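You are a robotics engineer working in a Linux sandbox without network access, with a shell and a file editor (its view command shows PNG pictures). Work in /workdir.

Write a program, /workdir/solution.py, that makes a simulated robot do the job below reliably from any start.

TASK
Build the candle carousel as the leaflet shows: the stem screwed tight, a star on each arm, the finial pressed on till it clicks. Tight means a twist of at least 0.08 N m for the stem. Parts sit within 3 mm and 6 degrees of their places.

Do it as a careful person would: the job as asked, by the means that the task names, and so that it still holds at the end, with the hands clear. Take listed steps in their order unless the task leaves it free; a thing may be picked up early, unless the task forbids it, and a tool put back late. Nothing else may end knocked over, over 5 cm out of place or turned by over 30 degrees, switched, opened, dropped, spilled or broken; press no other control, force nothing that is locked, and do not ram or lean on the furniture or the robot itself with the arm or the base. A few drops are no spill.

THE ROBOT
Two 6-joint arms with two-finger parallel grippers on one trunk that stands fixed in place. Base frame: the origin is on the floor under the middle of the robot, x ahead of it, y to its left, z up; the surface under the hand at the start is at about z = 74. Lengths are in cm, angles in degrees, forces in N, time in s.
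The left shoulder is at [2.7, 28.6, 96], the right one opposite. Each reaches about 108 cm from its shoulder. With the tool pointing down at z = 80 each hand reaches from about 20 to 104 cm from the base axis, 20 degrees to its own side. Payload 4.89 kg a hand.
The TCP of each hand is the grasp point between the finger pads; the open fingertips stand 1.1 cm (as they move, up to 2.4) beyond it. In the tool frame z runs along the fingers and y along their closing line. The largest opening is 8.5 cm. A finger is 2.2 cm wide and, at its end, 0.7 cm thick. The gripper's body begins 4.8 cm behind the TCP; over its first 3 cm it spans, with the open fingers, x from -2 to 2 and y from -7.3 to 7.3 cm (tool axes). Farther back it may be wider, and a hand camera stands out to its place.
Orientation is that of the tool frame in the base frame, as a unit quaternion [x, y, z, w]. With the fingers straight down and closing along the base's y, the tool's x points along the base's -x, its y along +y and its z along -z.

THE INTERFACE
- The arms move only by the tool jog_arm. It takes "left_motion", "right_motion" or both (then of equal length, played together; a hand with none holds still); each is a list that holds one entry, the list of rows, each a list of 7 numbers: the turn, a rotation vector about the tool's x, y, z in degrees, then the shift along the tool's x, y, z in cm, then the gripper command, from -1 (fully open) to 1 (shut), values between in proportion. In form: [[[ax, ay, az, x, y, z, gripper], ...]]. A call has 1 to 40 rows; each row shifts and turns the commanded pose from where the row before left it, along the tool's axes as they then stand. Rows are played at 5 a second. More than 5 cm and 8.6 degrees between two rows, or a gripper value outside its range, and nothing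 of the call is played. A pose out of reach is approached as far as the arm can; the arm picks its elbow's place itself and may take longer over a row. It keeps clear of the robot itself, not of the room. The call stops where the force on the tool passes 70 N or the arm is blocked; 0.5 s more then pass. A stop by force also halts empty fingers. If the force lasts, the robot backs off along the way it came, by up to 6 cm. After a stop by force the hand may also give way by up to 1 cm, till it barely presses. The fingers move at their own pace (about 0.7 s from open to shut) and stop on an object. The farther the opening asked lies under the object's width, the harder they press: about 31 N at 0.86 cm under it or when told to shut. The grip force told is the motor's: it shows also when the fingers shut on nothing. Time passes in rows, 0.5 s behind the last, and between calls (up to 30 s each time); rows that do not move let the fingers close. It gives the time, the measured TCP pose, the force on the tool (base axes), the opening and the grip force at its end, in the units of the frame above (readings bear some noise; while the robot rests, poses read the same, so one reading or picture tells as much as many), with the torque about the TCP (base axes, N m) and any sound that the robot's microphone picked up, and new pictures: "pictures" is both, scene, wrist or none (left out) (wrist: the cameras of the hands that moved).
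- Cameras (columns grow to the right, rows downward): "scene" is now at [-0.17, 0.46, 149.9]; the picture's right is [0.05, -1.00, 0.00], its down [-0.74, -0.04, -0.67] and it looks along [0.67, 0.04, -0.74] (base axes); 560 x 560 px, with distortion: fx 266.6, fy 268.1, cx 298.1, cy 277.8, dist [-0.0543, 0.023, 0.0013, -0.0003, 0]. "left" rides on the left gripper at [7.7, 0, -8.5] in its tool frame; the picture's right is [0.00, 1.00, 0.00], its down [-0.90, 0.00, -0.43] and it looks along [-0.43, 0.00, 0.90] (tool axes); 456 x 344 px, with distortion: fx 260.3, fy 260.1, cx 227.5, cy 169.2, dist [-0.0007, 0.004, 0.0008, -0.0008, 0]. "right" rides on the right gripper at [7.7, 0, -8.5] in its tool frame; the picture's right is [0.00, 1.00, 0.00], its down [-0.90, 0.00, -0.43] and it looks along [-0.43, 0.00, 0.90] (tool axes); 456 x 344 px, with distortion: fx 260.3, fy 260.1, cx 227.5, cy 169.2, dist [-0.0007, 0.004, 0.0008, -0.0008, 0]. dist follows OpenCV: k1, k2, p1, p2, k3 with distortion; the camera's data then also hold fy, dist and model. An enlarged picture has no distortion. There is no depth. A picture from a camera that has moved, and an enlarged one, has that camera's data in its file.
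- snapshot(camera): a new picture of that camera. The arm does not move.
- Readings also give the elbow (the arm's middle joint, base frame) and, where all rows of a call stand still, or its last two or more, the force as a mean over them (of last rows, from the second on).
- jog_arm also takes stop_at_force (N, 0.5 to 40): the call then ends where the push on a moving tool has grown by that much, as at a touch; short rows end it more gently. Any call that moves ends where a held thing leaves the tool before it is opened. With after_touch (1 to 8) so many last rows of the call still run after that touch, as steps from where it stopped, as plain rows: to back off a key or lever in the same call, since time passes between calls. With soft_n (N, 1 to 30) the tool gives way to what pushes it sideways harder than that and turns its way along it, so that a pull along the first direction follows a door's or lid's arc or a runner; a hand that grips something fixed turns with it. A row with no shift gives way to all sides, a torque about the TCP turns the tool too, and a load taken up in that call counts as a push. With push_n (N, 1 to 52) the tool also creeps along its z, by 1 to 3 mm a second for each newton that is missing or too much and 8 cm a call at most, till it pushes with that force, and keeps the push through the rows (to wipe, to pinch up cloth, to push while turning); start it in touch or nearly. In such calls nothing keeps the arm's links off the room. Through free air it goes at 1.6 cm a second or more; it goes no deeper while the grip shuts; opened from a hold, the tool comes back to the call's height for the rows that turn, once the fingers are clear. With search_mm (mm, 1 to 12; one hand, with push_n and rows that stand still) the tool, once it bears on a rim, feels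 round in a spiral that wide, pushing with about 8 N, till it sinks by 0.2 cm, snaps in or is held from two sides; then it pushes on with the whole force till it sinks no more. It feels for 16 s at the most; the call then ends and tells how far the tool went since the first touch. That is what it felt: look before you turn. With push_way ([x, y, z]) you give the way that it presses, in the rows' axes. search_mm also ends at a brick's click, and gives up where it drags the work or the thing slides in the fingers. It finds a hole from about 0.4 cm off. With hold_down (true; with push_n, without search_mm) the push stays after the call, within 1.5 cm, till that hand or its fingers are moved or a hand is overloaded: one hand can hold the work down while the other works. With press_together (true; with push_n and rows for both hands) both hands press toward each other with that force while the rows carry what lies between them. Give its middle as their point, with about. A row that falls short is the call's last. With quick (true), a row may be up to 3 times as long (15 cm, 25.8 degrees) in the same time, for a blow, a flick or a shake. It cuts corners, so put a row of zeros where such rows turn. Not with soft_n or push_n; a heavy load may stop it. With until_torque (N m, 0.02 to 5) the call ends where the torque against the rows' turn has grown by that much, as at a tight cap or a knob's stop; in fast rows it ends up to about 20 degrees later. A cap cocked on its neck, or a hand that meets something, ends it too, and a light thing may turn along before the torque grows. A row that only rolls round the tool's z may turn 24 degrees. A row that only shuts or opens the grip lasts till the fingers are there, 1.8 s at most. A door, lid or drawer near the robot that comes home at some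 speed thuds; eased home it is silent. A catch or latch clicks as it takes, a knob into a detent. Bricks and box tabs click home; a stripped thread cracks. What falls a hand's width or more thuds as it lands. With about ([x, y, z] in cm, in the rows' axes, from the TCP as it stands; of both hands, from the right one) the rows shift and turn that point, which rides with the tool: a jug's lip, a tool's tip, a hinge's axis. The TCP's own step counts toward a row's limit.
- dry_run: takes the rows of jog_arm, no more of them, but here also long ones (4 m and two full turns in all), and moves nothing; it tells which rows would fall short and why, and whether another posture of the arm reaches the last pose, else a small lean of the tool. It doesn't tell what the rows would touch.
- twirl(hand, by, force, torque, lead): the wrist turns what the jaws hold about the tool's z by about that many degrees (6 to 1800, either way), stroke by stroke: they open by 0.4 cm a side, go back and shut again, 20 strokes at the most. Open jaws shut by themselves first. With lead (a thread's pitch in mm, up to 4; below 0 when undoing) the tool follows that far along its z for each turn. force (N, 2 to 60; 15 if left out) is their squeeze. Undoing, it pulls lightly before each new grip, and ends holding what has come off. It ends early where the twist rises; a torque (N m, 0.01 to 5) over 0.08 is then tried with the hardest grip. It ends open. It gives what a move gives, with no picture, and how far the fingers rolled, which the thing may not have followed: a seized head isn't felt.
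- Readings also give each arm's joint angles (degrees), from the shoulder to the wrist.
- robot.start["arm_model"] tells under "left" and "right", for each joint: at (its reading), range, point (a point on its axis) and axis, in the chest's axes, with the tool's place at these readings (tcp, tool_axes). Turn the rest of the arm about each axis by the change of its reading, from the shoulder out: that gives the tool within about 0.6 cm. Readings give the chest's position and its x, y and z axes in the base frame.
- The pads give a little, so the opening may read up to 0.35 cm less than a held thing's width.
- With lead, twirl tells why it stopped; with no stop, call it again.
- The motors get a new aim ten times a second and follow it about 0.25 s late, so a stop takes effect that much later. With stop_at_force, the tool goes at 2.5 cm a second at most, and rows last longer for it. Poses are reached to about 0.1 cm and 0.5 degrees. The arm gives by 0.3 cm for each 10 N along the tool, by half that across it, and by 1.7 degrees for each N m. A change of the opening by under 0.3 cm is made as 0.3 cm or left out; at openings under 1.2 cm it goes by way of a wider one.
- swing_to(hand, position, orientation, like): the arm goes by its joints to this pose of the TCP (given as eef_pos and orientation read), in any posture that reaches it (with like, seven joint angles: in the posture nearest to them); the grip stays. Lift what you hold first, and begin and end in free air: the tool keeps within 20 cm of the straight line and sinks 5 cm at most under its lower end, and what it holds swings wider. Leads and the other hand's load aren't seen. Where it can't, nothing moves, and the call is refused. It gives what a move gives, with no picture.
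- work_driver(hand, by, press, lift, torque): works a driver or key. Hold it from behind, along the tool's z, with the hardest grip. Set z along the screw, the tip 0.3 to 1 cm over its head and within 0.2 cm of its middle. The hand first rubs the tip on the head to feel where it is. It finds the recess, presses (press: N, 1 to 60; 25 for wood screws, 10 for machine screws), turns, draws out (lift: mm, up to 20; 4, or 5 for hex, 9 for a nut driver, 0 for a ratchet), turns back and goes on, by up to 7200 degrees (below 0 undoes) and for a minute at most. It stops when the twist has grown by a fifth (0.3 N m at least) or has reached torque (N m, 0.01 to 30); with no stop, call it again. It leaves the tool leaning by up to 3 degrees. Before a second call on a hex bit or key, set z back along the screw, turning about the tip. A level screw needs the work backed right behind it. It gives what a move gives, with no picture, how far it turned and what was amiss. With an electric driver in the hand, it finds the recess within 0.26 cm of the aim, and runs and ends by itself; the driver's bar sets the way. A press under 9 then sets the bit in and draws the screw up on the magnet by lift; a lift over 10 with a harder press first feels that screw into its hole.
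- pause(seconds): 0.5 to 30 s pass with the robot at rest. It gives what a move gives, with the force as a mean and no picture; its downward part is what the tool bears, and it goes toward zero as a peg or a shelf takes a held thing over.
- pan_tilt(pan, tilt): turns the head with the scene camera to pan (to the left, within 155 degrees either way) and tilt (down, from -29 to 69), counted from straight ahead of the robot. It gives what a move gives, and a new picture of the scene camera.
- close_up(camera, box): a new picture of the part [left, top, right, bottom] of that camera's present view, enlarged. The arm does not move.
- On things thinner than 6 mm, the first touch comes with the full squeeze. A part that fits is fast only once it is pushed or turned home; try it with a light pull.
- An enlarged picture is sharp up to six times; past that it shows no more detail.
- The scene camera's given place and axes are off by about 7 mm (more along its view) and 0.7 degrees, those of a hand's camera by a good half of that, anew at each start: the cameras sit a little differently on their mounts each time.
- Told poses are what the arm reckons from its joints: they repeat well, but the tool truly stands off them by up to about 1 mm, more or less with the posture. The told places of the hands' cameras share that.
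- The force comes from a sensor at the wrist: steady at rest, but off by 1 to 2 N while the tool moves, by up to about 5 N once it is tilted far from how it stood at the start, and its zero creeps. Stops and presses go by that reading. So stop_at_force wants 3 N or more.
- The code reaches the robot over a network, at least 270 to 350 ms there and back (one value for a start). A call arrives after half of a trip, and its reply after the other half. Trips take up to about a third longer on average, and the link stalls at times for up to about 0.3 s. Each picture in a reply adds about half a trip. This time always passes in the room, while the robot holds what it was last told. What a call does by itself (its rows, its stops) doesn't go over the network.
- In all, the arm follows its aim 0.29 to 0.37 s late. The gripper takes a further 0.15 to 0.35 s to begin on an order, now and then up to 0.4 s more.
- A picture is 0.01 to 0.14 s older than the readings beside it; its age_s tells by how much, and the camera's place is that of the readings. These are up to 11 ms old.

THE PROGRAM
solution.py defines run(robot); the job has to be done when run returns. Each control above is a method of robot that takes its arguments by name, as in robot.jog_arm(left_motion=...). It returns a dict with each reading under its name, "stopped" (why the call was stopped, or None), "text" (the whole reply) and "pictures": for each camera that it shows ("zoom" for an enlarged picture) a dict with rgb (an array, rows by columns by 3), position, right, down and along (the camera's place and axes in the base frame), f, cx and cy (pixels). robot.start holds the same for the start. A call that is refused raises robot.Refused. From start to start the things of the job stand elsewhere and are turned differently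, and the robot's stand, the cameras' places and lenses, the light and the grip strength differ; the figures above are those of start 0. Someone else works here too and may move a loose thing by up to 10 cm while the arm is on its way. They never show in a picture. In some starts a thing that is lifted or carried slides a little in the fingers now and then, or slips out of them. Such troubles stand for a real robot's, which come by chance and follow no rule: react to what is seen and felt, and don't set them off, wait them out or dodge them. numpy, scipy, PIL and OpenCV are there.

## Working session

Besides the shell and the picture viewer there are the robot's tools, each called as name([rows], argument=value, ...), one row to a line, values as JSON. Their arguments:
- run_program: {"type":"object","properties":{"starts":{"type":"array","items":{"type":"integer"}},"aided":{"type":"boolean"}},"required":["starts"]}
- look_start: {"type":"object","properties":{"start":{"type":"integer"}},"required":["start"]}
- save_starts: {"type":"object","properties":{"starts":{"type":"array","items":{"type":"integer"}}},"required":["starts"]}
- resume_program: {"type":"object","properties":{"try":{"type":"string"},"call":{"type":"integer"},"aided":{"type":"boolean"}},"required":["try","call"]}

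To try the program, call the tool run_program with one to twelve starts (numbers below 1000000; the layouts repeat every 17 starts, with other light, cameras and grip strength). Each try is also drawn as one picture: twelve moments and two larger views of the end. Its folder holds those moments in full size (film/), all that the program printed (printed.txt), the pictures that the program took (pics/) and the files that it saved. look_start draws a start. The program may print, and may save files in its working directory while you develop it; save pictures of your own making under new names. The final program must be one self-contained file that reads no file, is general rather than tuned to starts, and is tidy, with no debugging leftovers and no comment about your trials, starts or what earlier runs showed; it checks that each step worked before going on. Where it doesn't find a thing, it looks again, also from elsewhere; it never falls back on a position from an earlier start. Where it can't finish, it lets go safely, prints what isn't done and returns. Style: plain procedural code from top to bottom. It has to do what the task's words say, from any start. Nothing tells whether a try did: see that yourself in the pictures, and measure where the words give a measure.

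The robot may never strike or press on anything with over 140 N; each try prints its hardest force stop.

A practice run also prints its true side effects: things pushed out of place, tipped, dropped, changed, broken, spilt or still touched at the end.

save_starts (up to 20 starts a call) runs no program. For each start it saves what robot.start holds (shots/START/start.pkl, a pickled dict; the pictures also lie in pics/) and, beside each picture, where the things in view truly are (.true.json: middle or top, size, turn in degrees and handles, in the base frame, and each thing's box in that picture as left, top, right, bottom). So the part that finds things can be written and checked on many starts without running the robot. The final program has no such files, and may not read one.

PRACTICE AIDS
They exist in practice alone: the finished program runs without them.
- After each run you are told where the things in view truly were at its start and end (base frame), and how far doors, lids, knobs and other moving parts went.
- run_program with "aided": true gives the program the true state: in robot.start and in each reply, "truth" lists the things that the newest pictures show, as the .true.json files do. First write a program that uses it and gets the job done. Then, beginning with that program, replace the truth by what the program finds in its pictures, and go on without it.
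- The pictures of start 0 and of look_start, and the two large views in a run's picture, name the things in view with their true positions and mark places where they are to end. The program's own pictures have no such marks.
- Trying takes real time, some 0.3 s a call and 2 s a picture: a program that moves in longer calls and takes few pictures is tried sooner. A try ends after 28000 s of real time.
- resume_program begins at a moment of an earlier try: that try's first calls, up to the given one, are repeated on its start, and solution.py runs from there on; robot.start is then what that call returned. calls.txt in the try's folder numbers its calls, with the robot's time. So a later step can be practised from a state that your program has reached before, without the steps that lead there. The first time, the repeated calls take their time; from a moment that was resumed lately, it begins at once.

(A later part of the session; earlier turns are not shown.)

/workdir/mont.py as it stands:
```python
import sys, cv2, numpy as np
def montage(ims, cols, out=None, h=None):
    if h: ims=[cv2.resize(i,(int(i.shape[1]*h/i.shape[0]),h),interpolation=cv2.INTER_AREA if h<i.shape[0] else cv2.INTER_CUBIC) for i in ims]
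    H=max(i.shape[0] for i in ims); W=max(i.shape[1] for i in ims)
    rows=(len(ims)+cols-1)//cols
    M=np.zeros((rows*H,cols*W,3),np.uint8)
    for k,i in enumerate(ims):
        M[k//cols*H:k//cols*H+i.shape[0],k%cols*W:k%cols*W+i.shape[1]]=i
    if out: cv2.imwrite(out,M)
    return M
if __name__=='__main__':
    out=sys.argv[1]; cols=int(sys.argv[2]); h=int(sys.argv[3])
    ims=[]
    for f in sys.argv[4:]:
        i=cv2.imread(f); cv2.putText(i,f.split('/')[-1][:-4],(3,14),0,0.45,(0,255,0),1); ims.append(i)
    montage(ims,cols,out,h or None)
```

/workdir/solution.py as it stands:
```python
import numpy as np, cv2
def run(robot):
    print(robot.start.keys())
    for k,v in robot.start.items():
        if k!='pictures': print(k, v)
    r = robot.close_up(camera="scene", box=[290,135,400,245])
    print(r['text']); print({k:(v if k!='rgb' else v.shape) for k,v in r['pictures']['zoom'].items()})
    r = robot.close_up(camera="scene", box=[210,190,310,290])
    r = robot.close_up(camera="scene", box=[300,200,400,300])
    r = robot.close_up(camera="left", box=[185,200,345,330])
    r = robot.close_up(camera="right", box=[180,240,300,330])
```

View /workdir/v/a.png

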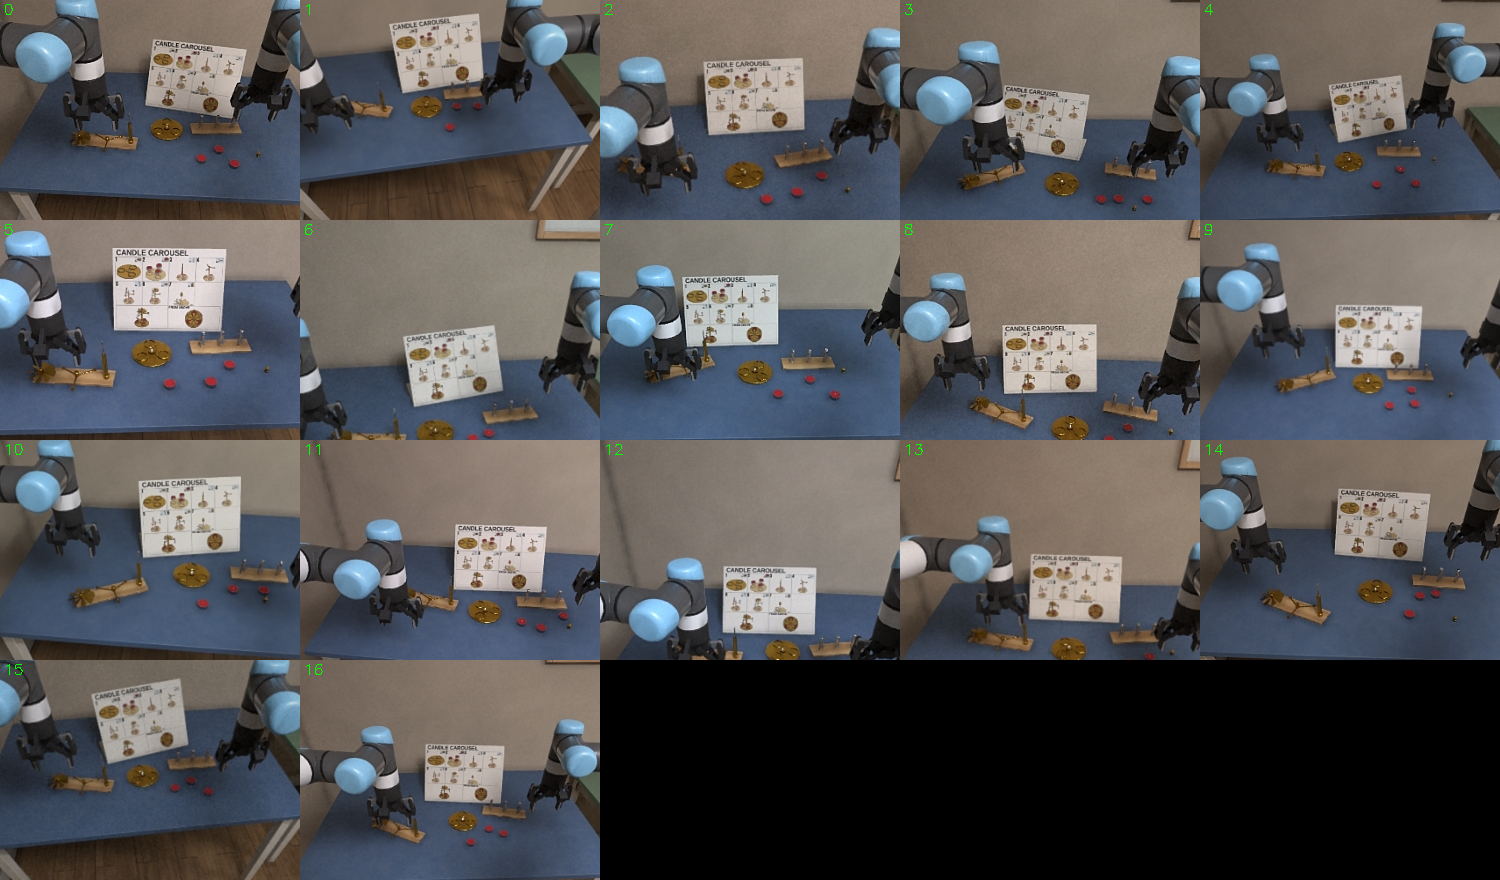

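View /workdir/v/c.png

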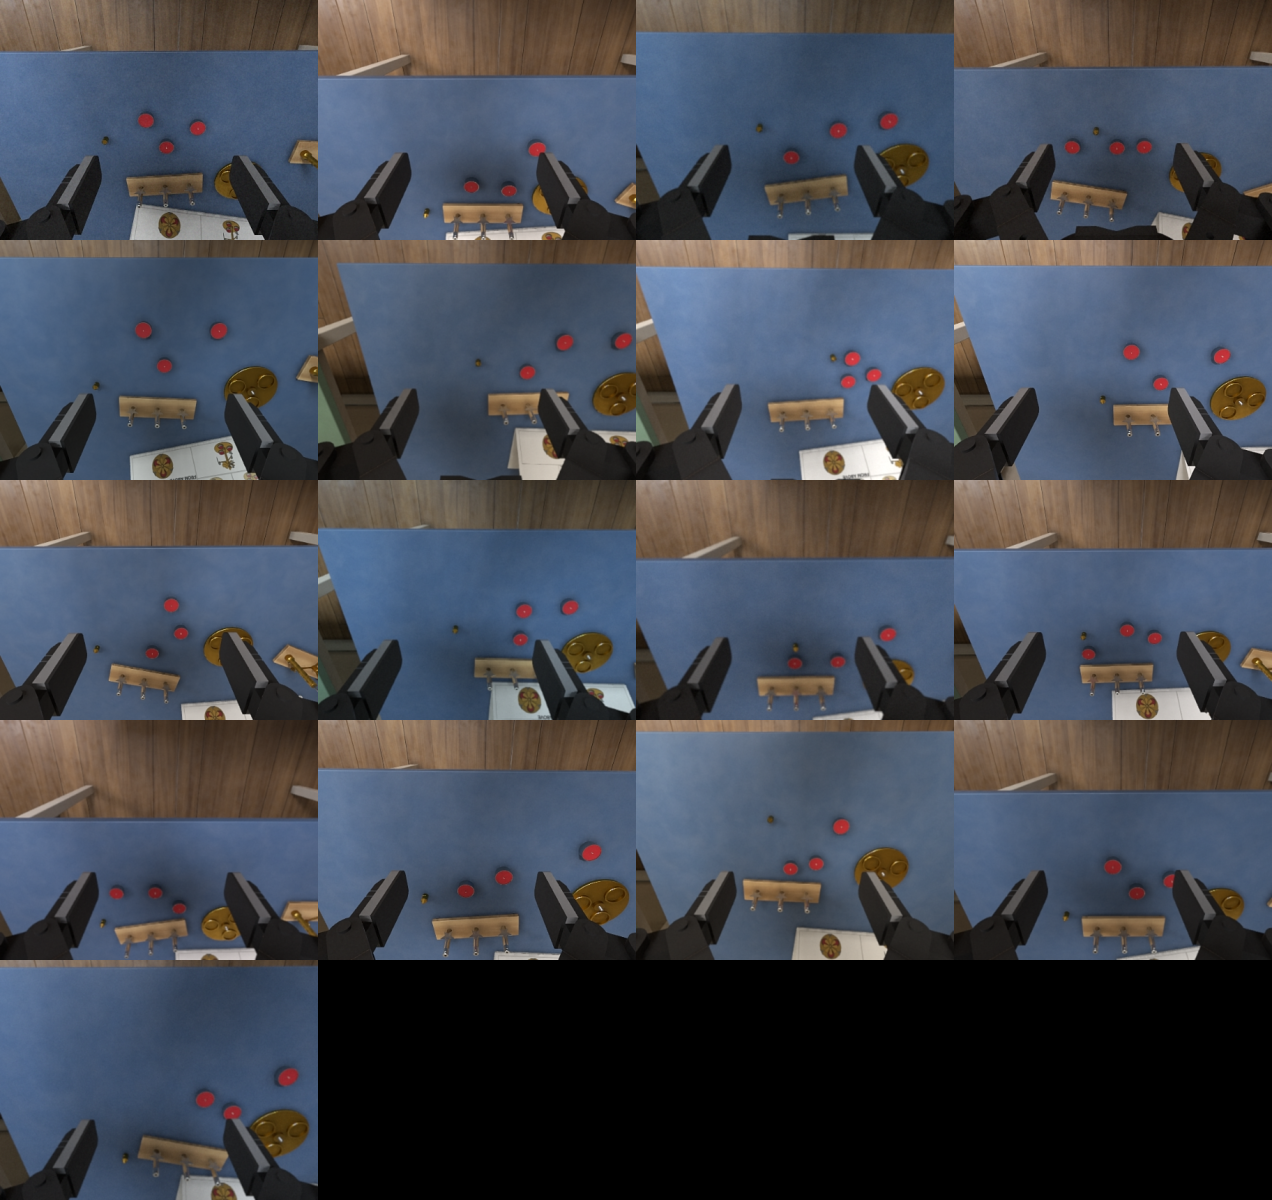

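```bash
cd /workdir; cat > lib0.py <<'EOF'
import numpy as np, cv2, pickle
from scipy.spatial.transform import Rotation as Rot
S={}
def note(r):
    S['r']=r
    return r
def pose(h):
    r=S['r']
    return np.array(r[h+'_eef_pos'],float), Rot.from_quat(r[h+'_orientation']).as_matrix()
def down(yaw=0,pitch=0):
    return Rot.from_euler('z',yaw,degrees=True).as_matrix()@Rot.from_euler('y',-pitch,degrees=True).as_matrix()@np.diag([-1.,1,-1])
def gv(gap): return float(np.clip(1-2*gap/8.5,-1,1))
G={'left':-1,'right':-1}
def rows_to(h,p1,R1,step=4.0,ang=8.0,start=None):
    p0,R0=start or pose(h)
    rv=Rot.from_matrix(R0.T@R1).as_rotvec(degrees=True)
    n=int(max(1,np.ceil(np.linalg.norm(p1-p0)/step),np.ceil(np.linalg.norm(rv)/ang)))
    rows=[];R=R0
    for i in range(n):
        rows.append([*(rv/n),*(R.T@(p1-p0)/n),G[h]])
        R=R@Rot.from_rotvec(rv/n,degrees=True).as_matrix()
    return [[float(x) for x in r] for r in rows]
def jog(robot,h,rows,**k):
    r=note(robot.jog_arm(**{h+'_motion':[rows]},**k))
    if r['stopped']: print('STOP',r['stopped'])
    return r
def go(robot,h,p,R=None,step=4.0,**k):
    p=np.array(p,float)
    if R is None: R=pose(h)[1]
    rows=rows_to(h,p,R,step)
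    for i in range(0,len(rows),40):
        r=jog(robot,h,rows[i:i+40],**k)
    q,Q=pose(h)
    print(h,'go',p.round(2),'err',(q-p).round(2),Rot.from_matrix(Q@R.T).as_rotvec(degrees=True).round(2),'t',r['time'],'J',r[h+'_joint angles'])
    return r
def grip(robot,h,gap):
    G[h]=gv(gap)
    r=jog(robot,h,[[0,0,0,0,0,0,G[h]]])
    print(h,'grip',gap,r[h+'_finger_gap'],r[h+'_grip_force'],r[h+'_wrist_force'])
    return r
CAM=np.array([7.7,0,-8.5]);AX=np.array([-0.43,0,0.903]);DN=np.array([-0.903,0,-0.43])
def look_pose(target,dist,yaw,pitch,up=0):
    R=down(yaw,pitch)
    d=AX-np.tan(np.radians(up))*DN; d/=np.linalg.norm(d)
    return np.array(target)-R@(CAM+d*dist),R
def zoom_at(robot,h,target,size):
    p,R=pose(h)
    q=R.T@(np.array(target)-p)-CAM
    z=q@AX; u=227.5+260.3*q[1]/z; v=169.2+260.3*(q@DN)/z
    w=max(76,260.3*size/z); hh=w*344/456
    u=np.clip(u,w/2,456-w/2); v=np.clip(v,hh/2,344-hh/2)
    return note(robot.close_up(camera=h,box=[int(u-w/2),int(v-hh/2),int(u+w/2),int(v+hh/2)]))
def truth(r,name):
    return [t for t in r['truth'] if name in t['name']]
EOF
cat lib0.py > solution.py; cat >> solution.py <<'EOF'
def run(robot):
    note(robot.start)
    st=robot.start
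    # leaflet
    go(robot,'left',[55,35,108],down())
    p,R=look_pose([105,-15,86],30,0,40,up=0)
    go(robot,'right',p,R)
    r=robot.snapshot(camera='right'); print(r['text'])
    for y in (60,130,200):
        for x in (90,180,270):
            robot.close_up(camera='right',box=[x,y-30,x+110,y+53])
EOF
```

```text
(no output)
```

run_program(starts=[0], aided=true)

```text
start 0: the program ran to its end; ended at 9 s after 12 calls; force stops 0; side effects: none; picture: runs/003_start0/film.png
truly, at the start (base frame, cm): carousel base middle [92.1, -2.8, 75.3], turned -89.0 degrees; red tea light middle [74.1, -16.7, 74.7], turned 152.0 degrees; red tea light middle [79.8, -24.3, 74.7], turned -152.0 degrees; red tea light middle [72.0, -29.3, 74.7], turned 176.0 degrees; three-armed crown middle [80.8, 22.2, 76.1], turned -93.0 degrees; star charm middle [92.9, -17.5, 78.9], turned -175.0 degrees; star charm middle [93.5, -24.5, 78.9], turned -175.0 degrees; star charm middle [94.0, -31.5, 78.9], turned -175.0 degrees; fan wheel middle [83.1, 34.1, 76.4], turned -93.0 degrees; stem middle [81.9, 12.2, 82.7], turned 177.0 degrees; finial middle [78.0, -40.1, 75.3], turned 167.0 degrees; peg board middle [82.5, 23.1, 75.4], turned -93.0 degrees
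truly, at the end (base frame, cm): carousel base middle [92.1, -2.8, 75.3], turned -89.0 degrees; red tea light middle [74.1, -16.7, 74.7], turned 152.0 degrees; red tea light middle [79.8, -24.3, 74.7], turned -152.0 degrees; red tea light middle [72.0, -29.3, 74.7], turned 176.0 degrees; three-armed crown middle [80.8, 22.2, 76.1], turned -93.0 degrees; star charm middle [92.9, -17.5, 78.9], turned -175.0 degrees; star charm middle [93.5, -24.5, 78.9], turned -175.0 degrees; star charm middle [94.0, -31.5, 78.9], turned -175.0 degrees; fan wheel middle [83.1, 34.1, 76.4], turned -93.0 degrees; stem middle [81.9, 12.2, 82.7], turned 177.0 degrees; star stand middle [93.7, -24.5, 77.6], turned -85.0 degrees; leaflet middle [115.5, -14.6, 87.3], turned -101.0 degrees; peg board middle [82.5, 23.1, 75.4], turned -93.0 degrees
left go [ 55.  35. 108.] err [-0.01  0.05 -0.01] [-0.23  0.    0.  ] t 1.9 J [-7.8, -1.5, 0.0, 100.7, 99.2, 89.8, -7.8]
right go [ 89.07 -15.    96.9 ] err [-0.02  0.09  0.05] [ 0.01  0.12 -0.36] t 4.4 J [11.3, 42.9, 0.0, 74.3, 156.5, 97.4, 8.9]
taken
```

```bash
cd /workdir; ls runs/003_start0/pics/*.png; python3 mont.py v/a.png 3 0 runs/003_start0/pics/*zoom.png runs/003_start0/pics/00[1-9]_right.png; grep -h "" runs/003_start0/pics/00[1-9]_right.json
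```

```text
runs/003_start0/pics/000_left.png
runs/003_start0/pics/000_right.png
runs/003_start0/pics/000_scene.png
runs/003_start0/pics/003_right.png
runs/003_start0/pics/004_zoom.png
runs/003_start0/pics/006_zoom.png
runs/003_start0/pics/007_zoom.png
runs/003_start0/pics/008_zoom.png
runs/003_start0/pics/009_zoom.png
runs/003_start0/pics/010_zoom.png
runs/003_start0/pics/011_zoom.png
runs/003_start0/pics/012_zoom.png
runs/003_start0/pics/013_zoom.png
{"position": [77.78, -14.97, 98.43], "right": [0.0058, 1.0, 0.0], "down": [0.4141, -0.0025, 0.9103], "along": [0.9102, -0.0053, -0.4141], "f": 260.3, "cx": 227.5, "cy": 169.2, "fy": 260.1, "dist": [-0.0007, 0.004, 0.0008, -0.0008, 0], "model": "radial", "age_s": 0.039}
```

View /workdir/v/a.png

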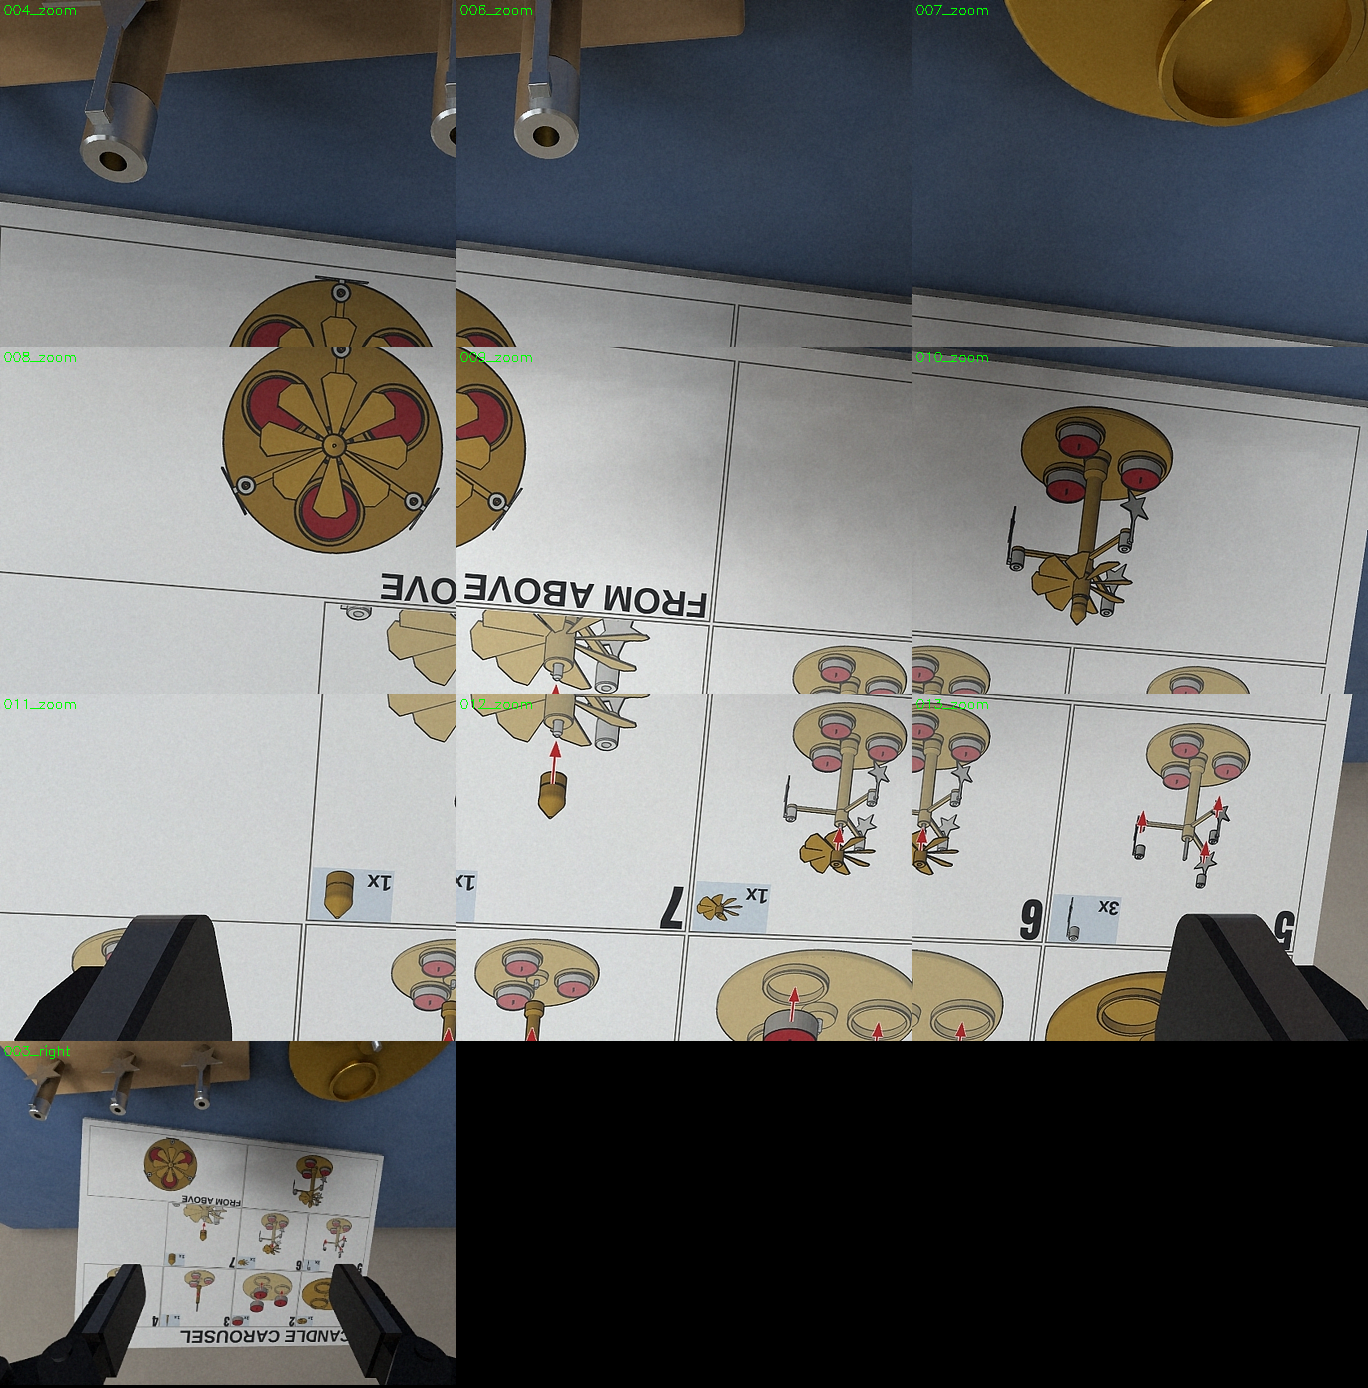

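```bash
cd /workdir; cat lib0.py > solution.py; cat >> solution.py <<'EOF'
def view(robot,h,t,dist,yaw,pitch,zs,up=8):
    p,R=look_pose(t,dist,yaw,pitch,up)
    q,_=pose(h)
    if q[2]<98: go(robot,h,[q[0],q[1],99])
    go(robot,h,[p[0],p[1],max(p[2],99)],R)
    go(robot,h,p,R)
    note(robot.pause(seconds=0.5))
    for z,s in zs: zoom_at(robot,h,z,s)
def run(robot):
    note(robot.start)
    go(robot,'left',[55,35,108],down())
    view(robot,'right',[93.5,-24.5,79],24,0,42,[([93.5,-24.5,78.5],11)])
    view(robot,'right',[94,-31.5,79],22,85,45,[([94,-31.5,78.5],11)])
    view(robot,'right',[78,-40.1,75.3],22,0,40,[([78,-40.1,75.3],6)])
    view(robot,'right',[74.1,-16.7,75],22,0,40,[([74.1,-16.7,75],6)])
    view(robot,'right',[92.1,-2.8,75],24,0,40,[([92.1,-2.8,75.5],6),([92.1,-2.8,75.5],17)])
    view(robot,'right',[92.1,-2.8,75],25,0,-15,[([92.1,-2.8,75.5],20)])
    go(robot,'right',[65,-30,105],down())
    view(robot,'left',[81.9,12.2,82],26,0,48,[([81.9,12.2,82.5],24),([81.9,12.2,77],8),([81.9,12.2,87.5],9)])
    view(robot,'left',[81.9,22.2,76],24,0,42,[([81.9,22.2,76],14),([82.4,22.2,76],6),([76,22.2,76],6)])
    view(robot,'left',[83.1,34.1,76.4],24,0,42,[([83.1,34.1,76.4],11)])
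    view(robot,'left',[83.1,30,76.4],25,0,-15,[([83.1,34.1,76.4],14),([82,22.2,76],18)])
EOF
```

```text
(no output)
```

run_program(starts=[0], aided=true)

```text
start 0: the program crashed; ended at 8 s after 5 calls; force stops 0; side effects: none; picture: runs/004_start0/film.png
truly, at the start (base frame, cm): carousel base middle [92.1, -2.8, 75.3], turned -89.0 degrees; red tea light middle [74.1, -16.7, 74.7], turned 152.0 degrees; red tea light middle [79.8, -24.3, 74.7], turned -152.0 degrees; red tea light middle [72.0, -29.3, 74.7], turned 176.0 degrees; three-armed crown middle [80.8, 22.2, 76.1], turned -93.0 degrees; star charm middle [92.9, -17.5, 78.9], turned -175.0 degrees; star charm middle [93.5, -24.5, 78.9], turned -175.0 degrees; star charm middle [94.0, -31.5, 78.9], turned -175.0 degrees; fan wheel middle [83.1, 34.1, 76.4], turned -93.0 degrees; stem middle [81.9, 12.2, 82.7], turned 177.0 degrees; finial middle [78.0, -40.1, 75.3], turned 167.0 degrees; peg board middle [82.5, 23.1, 75.4], turned -93.0 degrees
truly, at the end (base frame, cm): carousel base middle [92.1, -2.8, 75.3], turned -89.0 degrees; red tea light middle [74.1, -16.7, 74.7], turned 152.0 degrees; red tea light middle [79.8, -24.3, 74.7], turned -152.0 degrees; red tea light middle [72.0, -29.3, 74.7], turned 176.0 degrees; three-armed crown middle [80.8, 22.2, 76.1], turned -93.0 degrees; star charm middle [92.9, -17.5, 78.9], turned -175.0 degrees; star charm middle [93.5, -24.5, 78.9], turned -175.0 degrees; star charm middle [94.0, -31.5, 78.9], turned -175.0 degrees; fan wheel middle [83.1, 34.1, 76.4], turned -93.0 degrees; stem middle [81.9, 12.2, 82.7], turned 177.0 degrees; star stand middle [93.7, -24.5, 77.6], turned -85.0 degrees; leaflet middle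 [115.5, -14.6, 87.3], turned -101.0 degrees; peg board middle [82.5, 23.1, 75.4], turned -93.0 degrees
left go [ 55.  35. 108.] err [-0.01  0.04 -0.03] [-0.23  0.    0.  ] t 1.9 J [-7.8, -1.4, 0.0, 100.7, 99.2, 89.8, -7.8]
right go [ 84.24 -24.5   99.  ] err [-0.08  0.05 -0.02] [-0.21  0.06 -0.08] t 4.2 J [3.9, 32.5, 0.0, 90.8, 165.0, 92.8, 2.8]
right go [ 84.24 -24.5   90.03] err [ 0.08 -0.05  0.06] [-0.21 -0.09 -0.08] t 5.8 J [3.8, 40.2, 0.0, 93.6, 175.9, 92.8, 2.7]
Traceback (most recent call last):
  File "solution.py", line 67, in run
    view(robot,'right',[94,-31.5,79],22,85,45,[([94,-31.5,78.5],11)])
    ~~~~^^^^^^^^^^^^^^^^^^^^^^^^^^^^^^^^^^^^^^^^^^^^^^^^^^^^^^^^^^^^^
  File "solution.py", line 57, in view
    q,_=pose(h)
        ~~~~^^^
  File "solution.py", line 9, in pose
    return np.array(r[h+'_eef_pos'],float), Rot.from_quat(r[h+'_orientation']).as_matrix()
                    ~^^^^^^^^^^^^^^
KeyError: 'right_eef_pos'
```

```bash
cd /workdir; for f in lib0.py solution.py; do sed -i "s/^    S\['r'\]=r$/    if 'left_eef_pos' in r: S['r']=r/" $f; done; grep -n "S\['r'\]=" solution.py
```

```text
5:    if 'left_eef_pos' in r: S['r']=r
```

run_program(starts=[0], aided=true)

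```text
start 0: the program ran to its end; ended at 81 s after 56 calls; force stops 0; side effects: none; picture: runs/005_start0/film.png
truly, at the start (base frame, cm): carousel base middle [92.1, -2.8, 75.3], turned -89.0 degrees; red tea light middle [74.1, -16.7, 74.7], turned 152.0 degrees; red tea light middle [79.8, -24.3, 74.7], turned -152.0 degrees; red tea light middle [72.0, -29.3, 74.7], turned 176.0 degrees; three-armed crown middle [80.8, 22.2, 76.1], turned -93.0 degrees; star charm middle [92.9, -17.5, 78.9], turned -175.0 degrees; star charm middle [93.5, -24.5, 78.9], turned -175.0 degrees; star charm middle [94.0, -31.5, 78.9], turned -175.0 degrees; fan wheel middle [83.1, 34.1, 76.4], turned -93.0 degrees; stem middle [81.9, 12.2, 82.7], turned 177.0 degrees; finial middle [78.0, -40.1, 75.3], turned 167.0 degrees; peg board middle [82.5, 23.1, 75.4], turned -93.0 degrees
truly, at the end (base frame, cm): carousel base middle [92.1, -2.8, 75.3], turned -89.0 degrees; red tea light middle [74.1, -16.7, 74.7], turned 152.0 degrees; red tea light middle [79.8, -24.3, 74.7], turned -152.0 degrees; red tea light middle [72.0, -29.3, 74.7], turned 176.0 degrees; three-armed crown middle [80.8, 22.2, 76.1], turned -93.0 degrees; star charm middle [92.9, -17.5, 78.9], turned -175.0 degrees; star charm middle [93.5, -24.5, 78.9], turned -175.0 degrees; star charm middle [94.0, -31.5, 78.9], turned -175.0 degrees; fan wheel middle [83.1, 34.1, 76.4], turned -93.0 degrees; stem middle [81.9, 12.2, 82.7], turned 177.0 degrees; finial middle [78.0, -40.1, 75.3], turned 167.0 degrees; peg board middle [82.5, 23.1, 75.4], turned -93.0 degrees; star stand middle [93.7, -24.5, 77.6], turned -85.0 degrees
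.3, 169.9, 81.3, -11.0]
right go [ 66.92 -16.7   99.  ] err [ 0.01  0.06 -0.03] [ 0.04  0.01 -0.11] t 28.3 J [14.2, 17.2, 0.0, 113.1, 169.4, 99.0, 11.1]
right go [ 66.92 -16.7   85.27] err [ 0.08 -0.06  0.11] [0.22 0.01 0.08] t 30.1 J [14.0, 32.9, 0.0, 117.5, 189.6, 98.7, 10.9]
right go [ 66.99 -16.76  99.  ] err [-0.02  0.11 -0.02] [-0.11  0.11 -0.04] t 33.7 J [14.1, 17.2, 0.0, 113.1, 169.4, 98.8, 11.0]
right go [83.23 -2.8  99.  ] err [-0.1   0.02 -0.01] [ 0.04  0.01 -0.11] t 35.9 J [21.9, 41.7, 0.0, 73.0, 152.5, 103.9, 17.2]
right go [83.23 -2.8  86.35] err [ 0.12 -0.05  0.02] [ 0.22 -0.24  0.08] t 37.7 J [21.8, 51.0, 0.0, 76.9, 166.0, 103.8, 17.1]
right go [83.35 -2.86 99.  ] err [-0.01  0.06 -0.01] [-0.07  0.   -0.15] t 41.7 J [21.8, 41.8, 0.0, 72.7, 152.6, 103.8, 17.1]
right go [96.26 -2.8  99.  ] err [-6.07  0.01  0.  ] [ -0.18 -26.25   0.37] t 43.5 J [17.7, 71.5, 0.0, 1.5, 83.8, 93.7, 17.1]
right go [96.26 -2.8  89.77] err [-6.1   0.02  9.14] [ -0.31 -26.25   0.27] t 44.7 J [17.7, 71.3, 0.0, 2.1, 84.0, 93.7, 17.1]
right go [ 65. -30. 105.] err [ 0.02 -0.08  0.06] [ 0.34 -0.11  0.  ] t 49.6 J [-1.6, 13.9, 0.0, 87.8, 101.9, 89.6, -1.6]
left go [69.72 12.2  99.  ] err [ 0.02  0.05 -0.05] [-0.05  0.1   0.1 ] t 53.1 J [18.8, 24.2, 0.0, 108.9, 179.4, 103.9, 12.9]
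left go [69.72 12.2  92.83] err [ 0.02 -0.06 -0.03] [-0.05  0.1   0.1 ] t 55.4 J [18.9, 30.7, 0.0, 110.8, 187.8, 103.9, 13.0]
left go [69.73 12.14 99.  ] err [-0.08  0.01  0.02] [-0.   0.1  0. ] t 59.5 J [18.9, 24.1, 0.0, 108.9, 179.3, 104.0, 13.0]
left go [72.64 22.2  99.  ] err [0.04 0.09 0.05] [ 0.12 -0.2  -0.32] t 61.1 J [6.9, 20.9, 0.0, 109.5, 172.3, 94.5, 4.8]
left go [72.64 22.2  87.03] err [ 0.09 -0.09  0.02] [0.21 0.06 0.08] t 62.9 J [7.3, 34.0, 0.0, 112.9, 188.7, 95.1, 5.4]
left go [72.72 22.13 99.  ] err [-0.09  0.03  0.04] [0. 0. 0.] t 67.2 J [7.3, 20.9, 0.0, 109.3, 172.0, 95.1, 5.4]
left go [73.84 34.1  99.  ] err [ 0.   -0.02 -0.08] [0.   0.06 0.  ] t 69.1 J [-6.1, 18.8, 0.0, 112.7, 173.4, 85.9, -4.5]
left go [73.84 34.1  87.43] err [0.02 0.01 0.05] [ 0.   -0.09  0.  ] t 70.7 J [-6.2, 31.8, 0.0, 116.4, 190.1, 85.9, -4.6]
left go [73.86 34.11 99.  ] err [-0.06  0.   -0.03] [0.   0.11 0.  ] t 74.1 J [-6.2, 18.7, 0.0, 112.7, 173.2, 85.9, -4.6]
left go [87.26 30.   99.  ] err [-0.28  0.13  0.05] [-0.24 -2.14 -0.08] t 76.8 J [-1.1, 67.6, 0.0, 3.6, 58.2, 90.1, -1.2]
left go [87.26 30.   91.17] err [-0.13  0.01  0.03] [ 0.23  0.06 -0.03] t 78.2 J [-0.9, 64.9, 0.0, 20.5, 70.3, 90.4, -0.9]
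```

```bash
cd /workdir; python3 - <<'EOF'
import glob,cv2
from mont import montage
fs=sorted(glob.glob('runs/005_start0/pics/*zoom.png'))
ims=[]
for f in fs:
    i=cv2.imread(f)[::-1,::-1].copy(); cv2.putText(i,f.split('/')[-1][:-4],(3,14),0,0.45,(0,255,0),1); ims.append(i)
montage(ims[:7],3,'v/a.png'); montage(ims[7:],3,'v/b.png')
EOF
```

```text
(no output)
```

View /workdir/v/a.png

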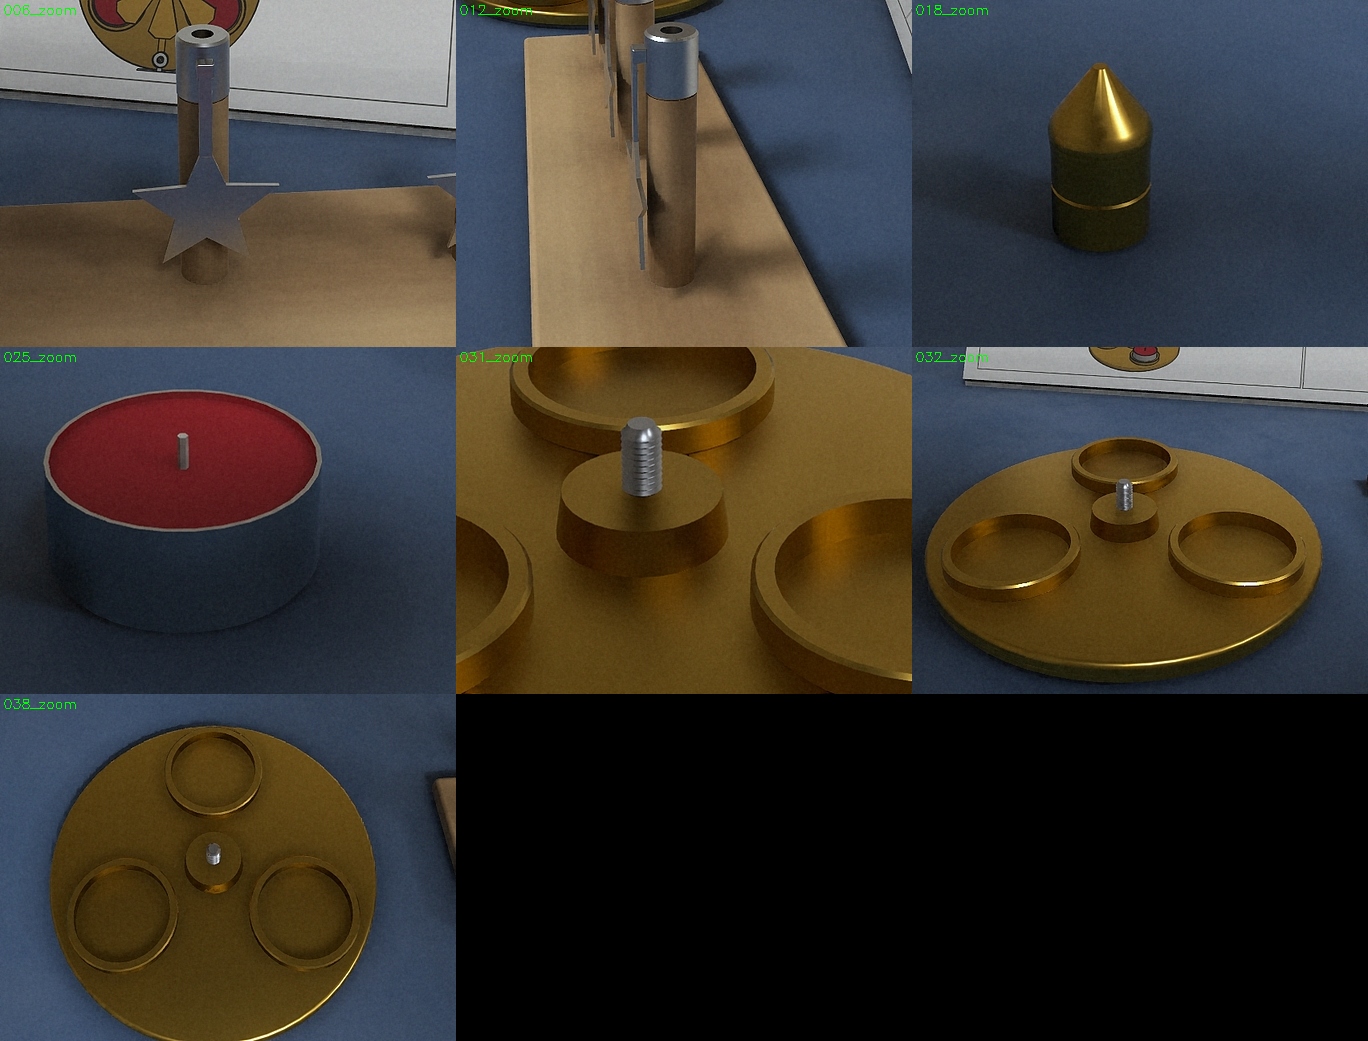

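View /workdir/v/b.png

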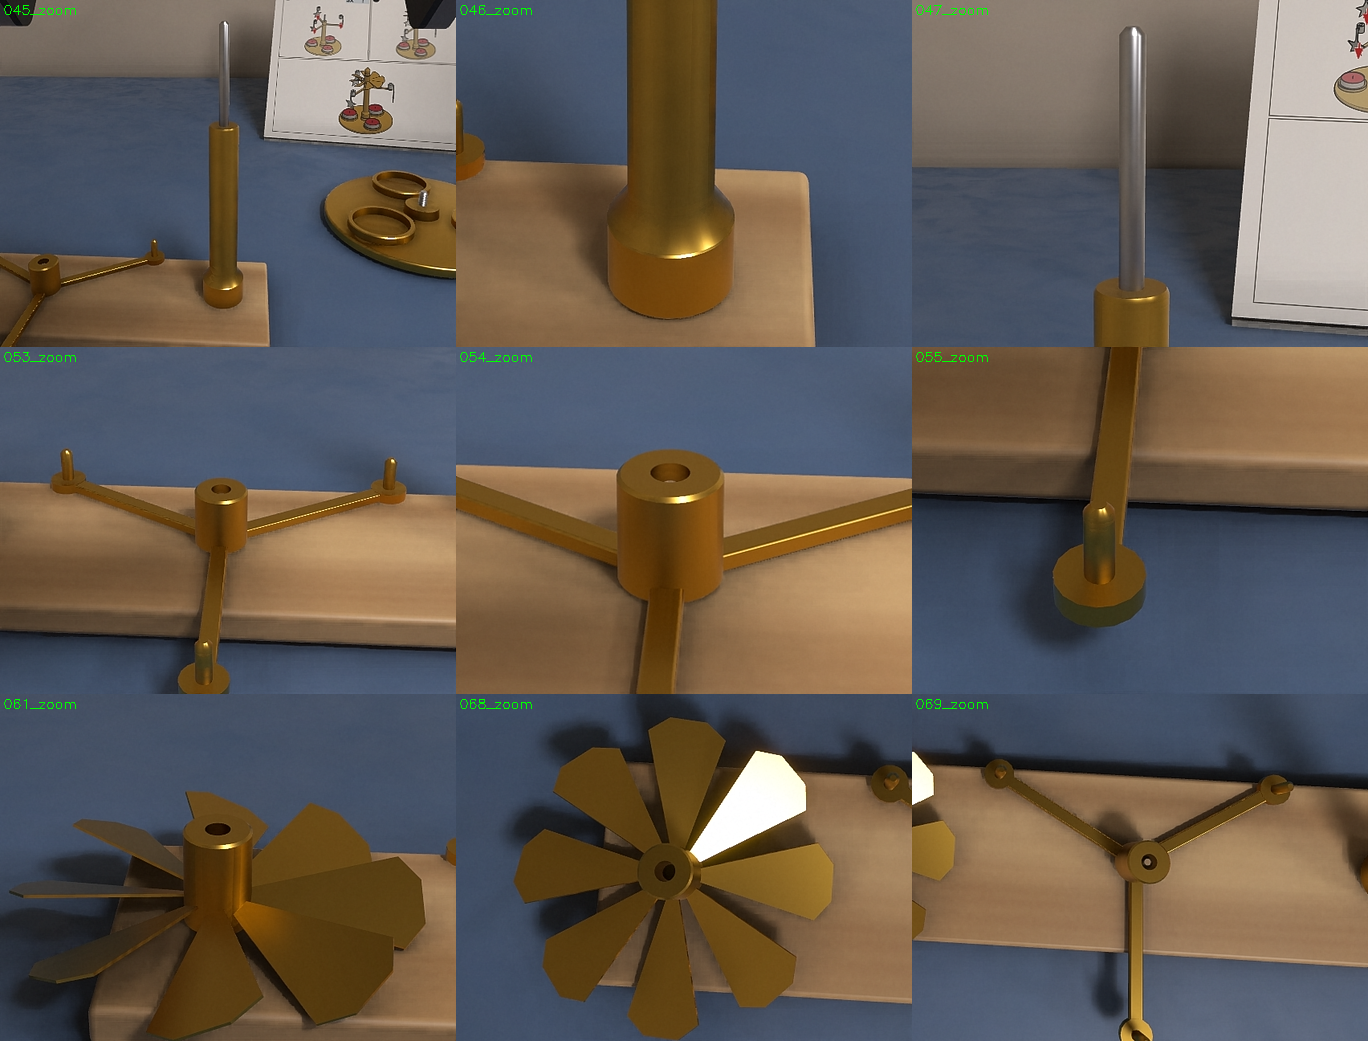

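```bash
cd /workdir; cat lib0.py > solution.py; cat >> solution.py <<'EOF'
def show(r,h,tag=''):
    print(tag,r['time'],r[h+'_eef_pos'],r[h+'_orientation'],r[h+'_wrist_force'],r[h+'_torque'],r[h+'_finger_gap'],r[h+'_grip_force'])
def run(robot):
    note(robot.start)
    h='right'
    go(robot,h,[75,-5,92],down(20,20))
    for i in range(2): show(jog(robot,h,[[0,0,0,0,0,0,-1]]),h,'zero')
    for i in range(4): show(jog(robot,h,[[0,0,0,0,0.03,0,-1]]),h,'y+')
    for i in range(4): show(jog(robot,h,[[0,0,0,0,-0.03,0,-1]]),h,'y-')
    for i in range(2):
        show(jog(robot,h,[[0,0,0,0,0,-3,-1]]),h,'up')
        show(jog(robot,h,[[0,0,0,0,0,3,-1]]),h,'down')
    show(robot.pause(seconds=2),h,'pause')
    for g in (6,4,2.5,1.5,0):
        grip(robot,h,g)
        robot.snapshot(camera=h)
    grip(robot,h,2.5)
    R=down(20,20)
    z=R[:,2]
    tip=np.array([92.1,-2.8,76.1])
    go(robot,h,tip-2.2*z+[0,0,4],R)
    r=go(robot,h,tip-2.2*z,R,stop_at_force=4); show(r,h)
    r=grip(robot,h,0)
    print(robot.snapshot(camera=h).get('truth'))
    p,R=pose(h)
    go(robot,h,p+[0,0,1],R); r=robot.pause(seconds=1); show(r,h); print(r['text'])
    go(robot,h,[70,0,p[2]+1],down(60,20),step=2)
    r=go(robot,h,[70,0,p[2]-0.3],down(60,20),stop_at_force=5); show(r,h)
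    grip(robot,h,3)
    go(robot,h,[70,0,p[2]+12])
    print(robot.snapshot(camera=h).get('truth'))
EOF
```

```text
(no output)
```

run_program(starts=[0], aided=true)

```text
start 0: the program ran to its end; ended at 53 s after 38 calls; force stops 0; side effects: none; picture: runs/006_start0/film.png
truly, at the start (base frame, cm): carousel base middle [92.1, -2.8, 75.3], turned -89.0 degrees; red tea light middle [74.1, -16.7, 74.7], turned 152.0 degrees; red tea light middle [79.8, -24.3, 74.7], turned -152.0 degrees; red tea light middle [72.0, -29.3, 74.7], turned 176.0 degrees; three-armed crown middle [80.8, 22.2, 76.1], turned -93.0 degrees; star charm middle [92.9, -17.5, 78.9], turned -175.0 degrees; star charm middle [93.5, -24.5, 78.9], turned -175.0 degrees; star charm middle [94.0, -31.5, 78.9], turned -175.0 degrees; fan wheel middle [83.1, 34.1, 76.4], turned -93.0 degrees; stem middle [81.9, 12.2, 82.7], turned 177.0 degrees; finial middle [78.0, -40.1, 75.3], turned 167.0 degrees; peg board middle [82.5, 23.1, 75.4], turned -93.0 degrees
truly, at the end (base frame, cm): carousel base middle [86.8, -0.5, 75.3], turned -89.0 degrees; red tea light middle [74.1, -16.7, 74.7], turned 152.0 degrees; red tea light middle [79.8, -24.3, 74.7], turned -152.0 degrees; red tea light middle [72.0, -29.3, 74.7], turned 176.0 degrees; three-armed crown middle [80.8, 22.2, 76.1], turned -93.0 degrees; star charm middle [94.0, -31.5, 78.9], turned -175.0 degrees; fan wheel middle [83.1, 34.1, 76.4], turned -93.0 degrees; stem middle [81.9, 12.2, 82.7], turned 177.0 degrees; peg board middle [82.5, 23.1, 75.4], turned -93.0 degrees; star stand middle [93.7, -24.5, 77.6], turned -85.0 degrees
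ght_wrist_force: [0.4, 0.5, 0.1]
right_mean force: [0.45, 0.46, 0.15]
right_torque: [-0.1, 0.08, -0.01]
right_finger_gap: 0.0
right_grip_force: 24.9
right_joint angles: [15.9, 66.2, 0.0, 45.9, 132.1, 88.4, -4.2]
right_elbow: [43.19, -30.7, 113.2]
chest position: [0.01, -0.01, 96.0]
chest axes: [[1.0, 0.0, 0.0], [0.0, 1.0, 0.0], [0.0, 0.0, 1.0]]
head pan, tilt: [3.1, 47.9]
right go [70.   0.  79.1] err [ 0.   -0.01 -0.03] [-0.14 -0.16 -0.08] t 47.5 J [19.1, 44.7, 0.0, 88.9, 149.1, 77.3, -39.1]
right go [70.   0.  77.8] err [ 0.01 -0.02  0.05] [-0.23  0.46 -0.06] t 48.9 J [19.1, 45.9, 0.0, 88.6, 149.4, 77.2, -39.1]
 48.9 [70.01, -0.02, 77.85] [-0.492, 0.854, 0.087, 0.146] [0.4, -0.2, 1.3] [-0.06, 0.1, 0.04] 0.0 24.9
right grip 3 2.99 0.0 [0.4, -0.2, 1.1]
right go [70.   0.  90.1] err [-0.09 -0.02 -0.07] [ 0.07 -0.09 -0.11] t 52.5 J [19.1, 35.7, 0.0, 85.5, 136.3, 77.2, -39.0]
[{'name': 'carousel base', 'centre': [86.8, -0.5, 75.3], 'size': [14.2, 14.2, 2.7], 'yaw': -89.0, 'tilt': 0, 'foot_top_z': [74.0, 76.7]}, {'name': 'red tea light', 'centre': [74.1, -16.7, 74.7], 'size': [3.8, 3.8, 1.5], 'yaw': 152.0, 'tilt': 0, 'foot_top_z': [74.0, 75.5]}, {'name': 'red tea light', 'centre': [79.8, -24.3, 74.7], 'size': [3.8, 3.8, 1.5], 'yaw': -152.0, 'tilt': 0, 'foot_top_z': [74.0, 75.5]}, {'name': 'red tea light', 'centre': [72.0, -29.3, 74.7], 'size': [3.8, 3.8, 1.5], 'yaw': 176.0, 'tilt': 0, 'foot_top_z': [74.0, 75.5]}, {'name': 'three-armed crown', 'centre': [80.8, 22.2, 76.1], 'size': [12.3, 10.8, 1.8], 'yaw': -93.0, 'tilt': 0, 'foot_top_z': [75.2, 77.0]}, {'name': 'star charm', 'centre': [92.9, -17.5, 78.9], 'size': [1.6, 3.4, 5.6], 'yaw': -175.0, 'tilt': 0, 'foot_top_z': [76.1, 81.7]}, {'name': 'star charm', 'centre': [93.5, -24.5, 78.9], 'size': [1.6, 3.4, 5.6], 'yaw': -175.0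, 'tilt': 0, 'foot_top_z': [76.1, 81.7]}, {'name': 'star charm', 'centre': [94.0, -31.5, 78.9], 'size': [1.6, 3.4, 5.6], 'yaw': -175.0, 'tilt': 0, 'foot_top_z': [76.1, 81.7]}, {'name': 'fan wheel', 'centre': [83.1, 34.1, 76.4], 'size': [9.6, 9.6, 2.4], 'yaw': -93.0, 'tilt': 0, 'foot_top_z': [75.2, 77.6]}, {'name': 'stem', 'centre': [81.9, 12.2, 82.7], 'size': [2.2, 2.2, 15.1], 'yaw': 177.0, 'tilt': 0, 'foot_top_z': [75.2, 90.3]}, {'name': 'peg board', 'centre': [82.5, 23.1, 75.4], 'size': [27.0, 7.0, 2.8], 'yaw': -93.0, 'tilt': 0, 'foot_top_z': [74.0, 76.8]}, {'name': 'star stand', 'centre': [93.7, -24.5, 77.6], 'size': [22.0, 7.0, 7.3], 'yaw': -85.0, 'tilt': 0, 'foot_top_z': [74.0, 81.3]}]
```

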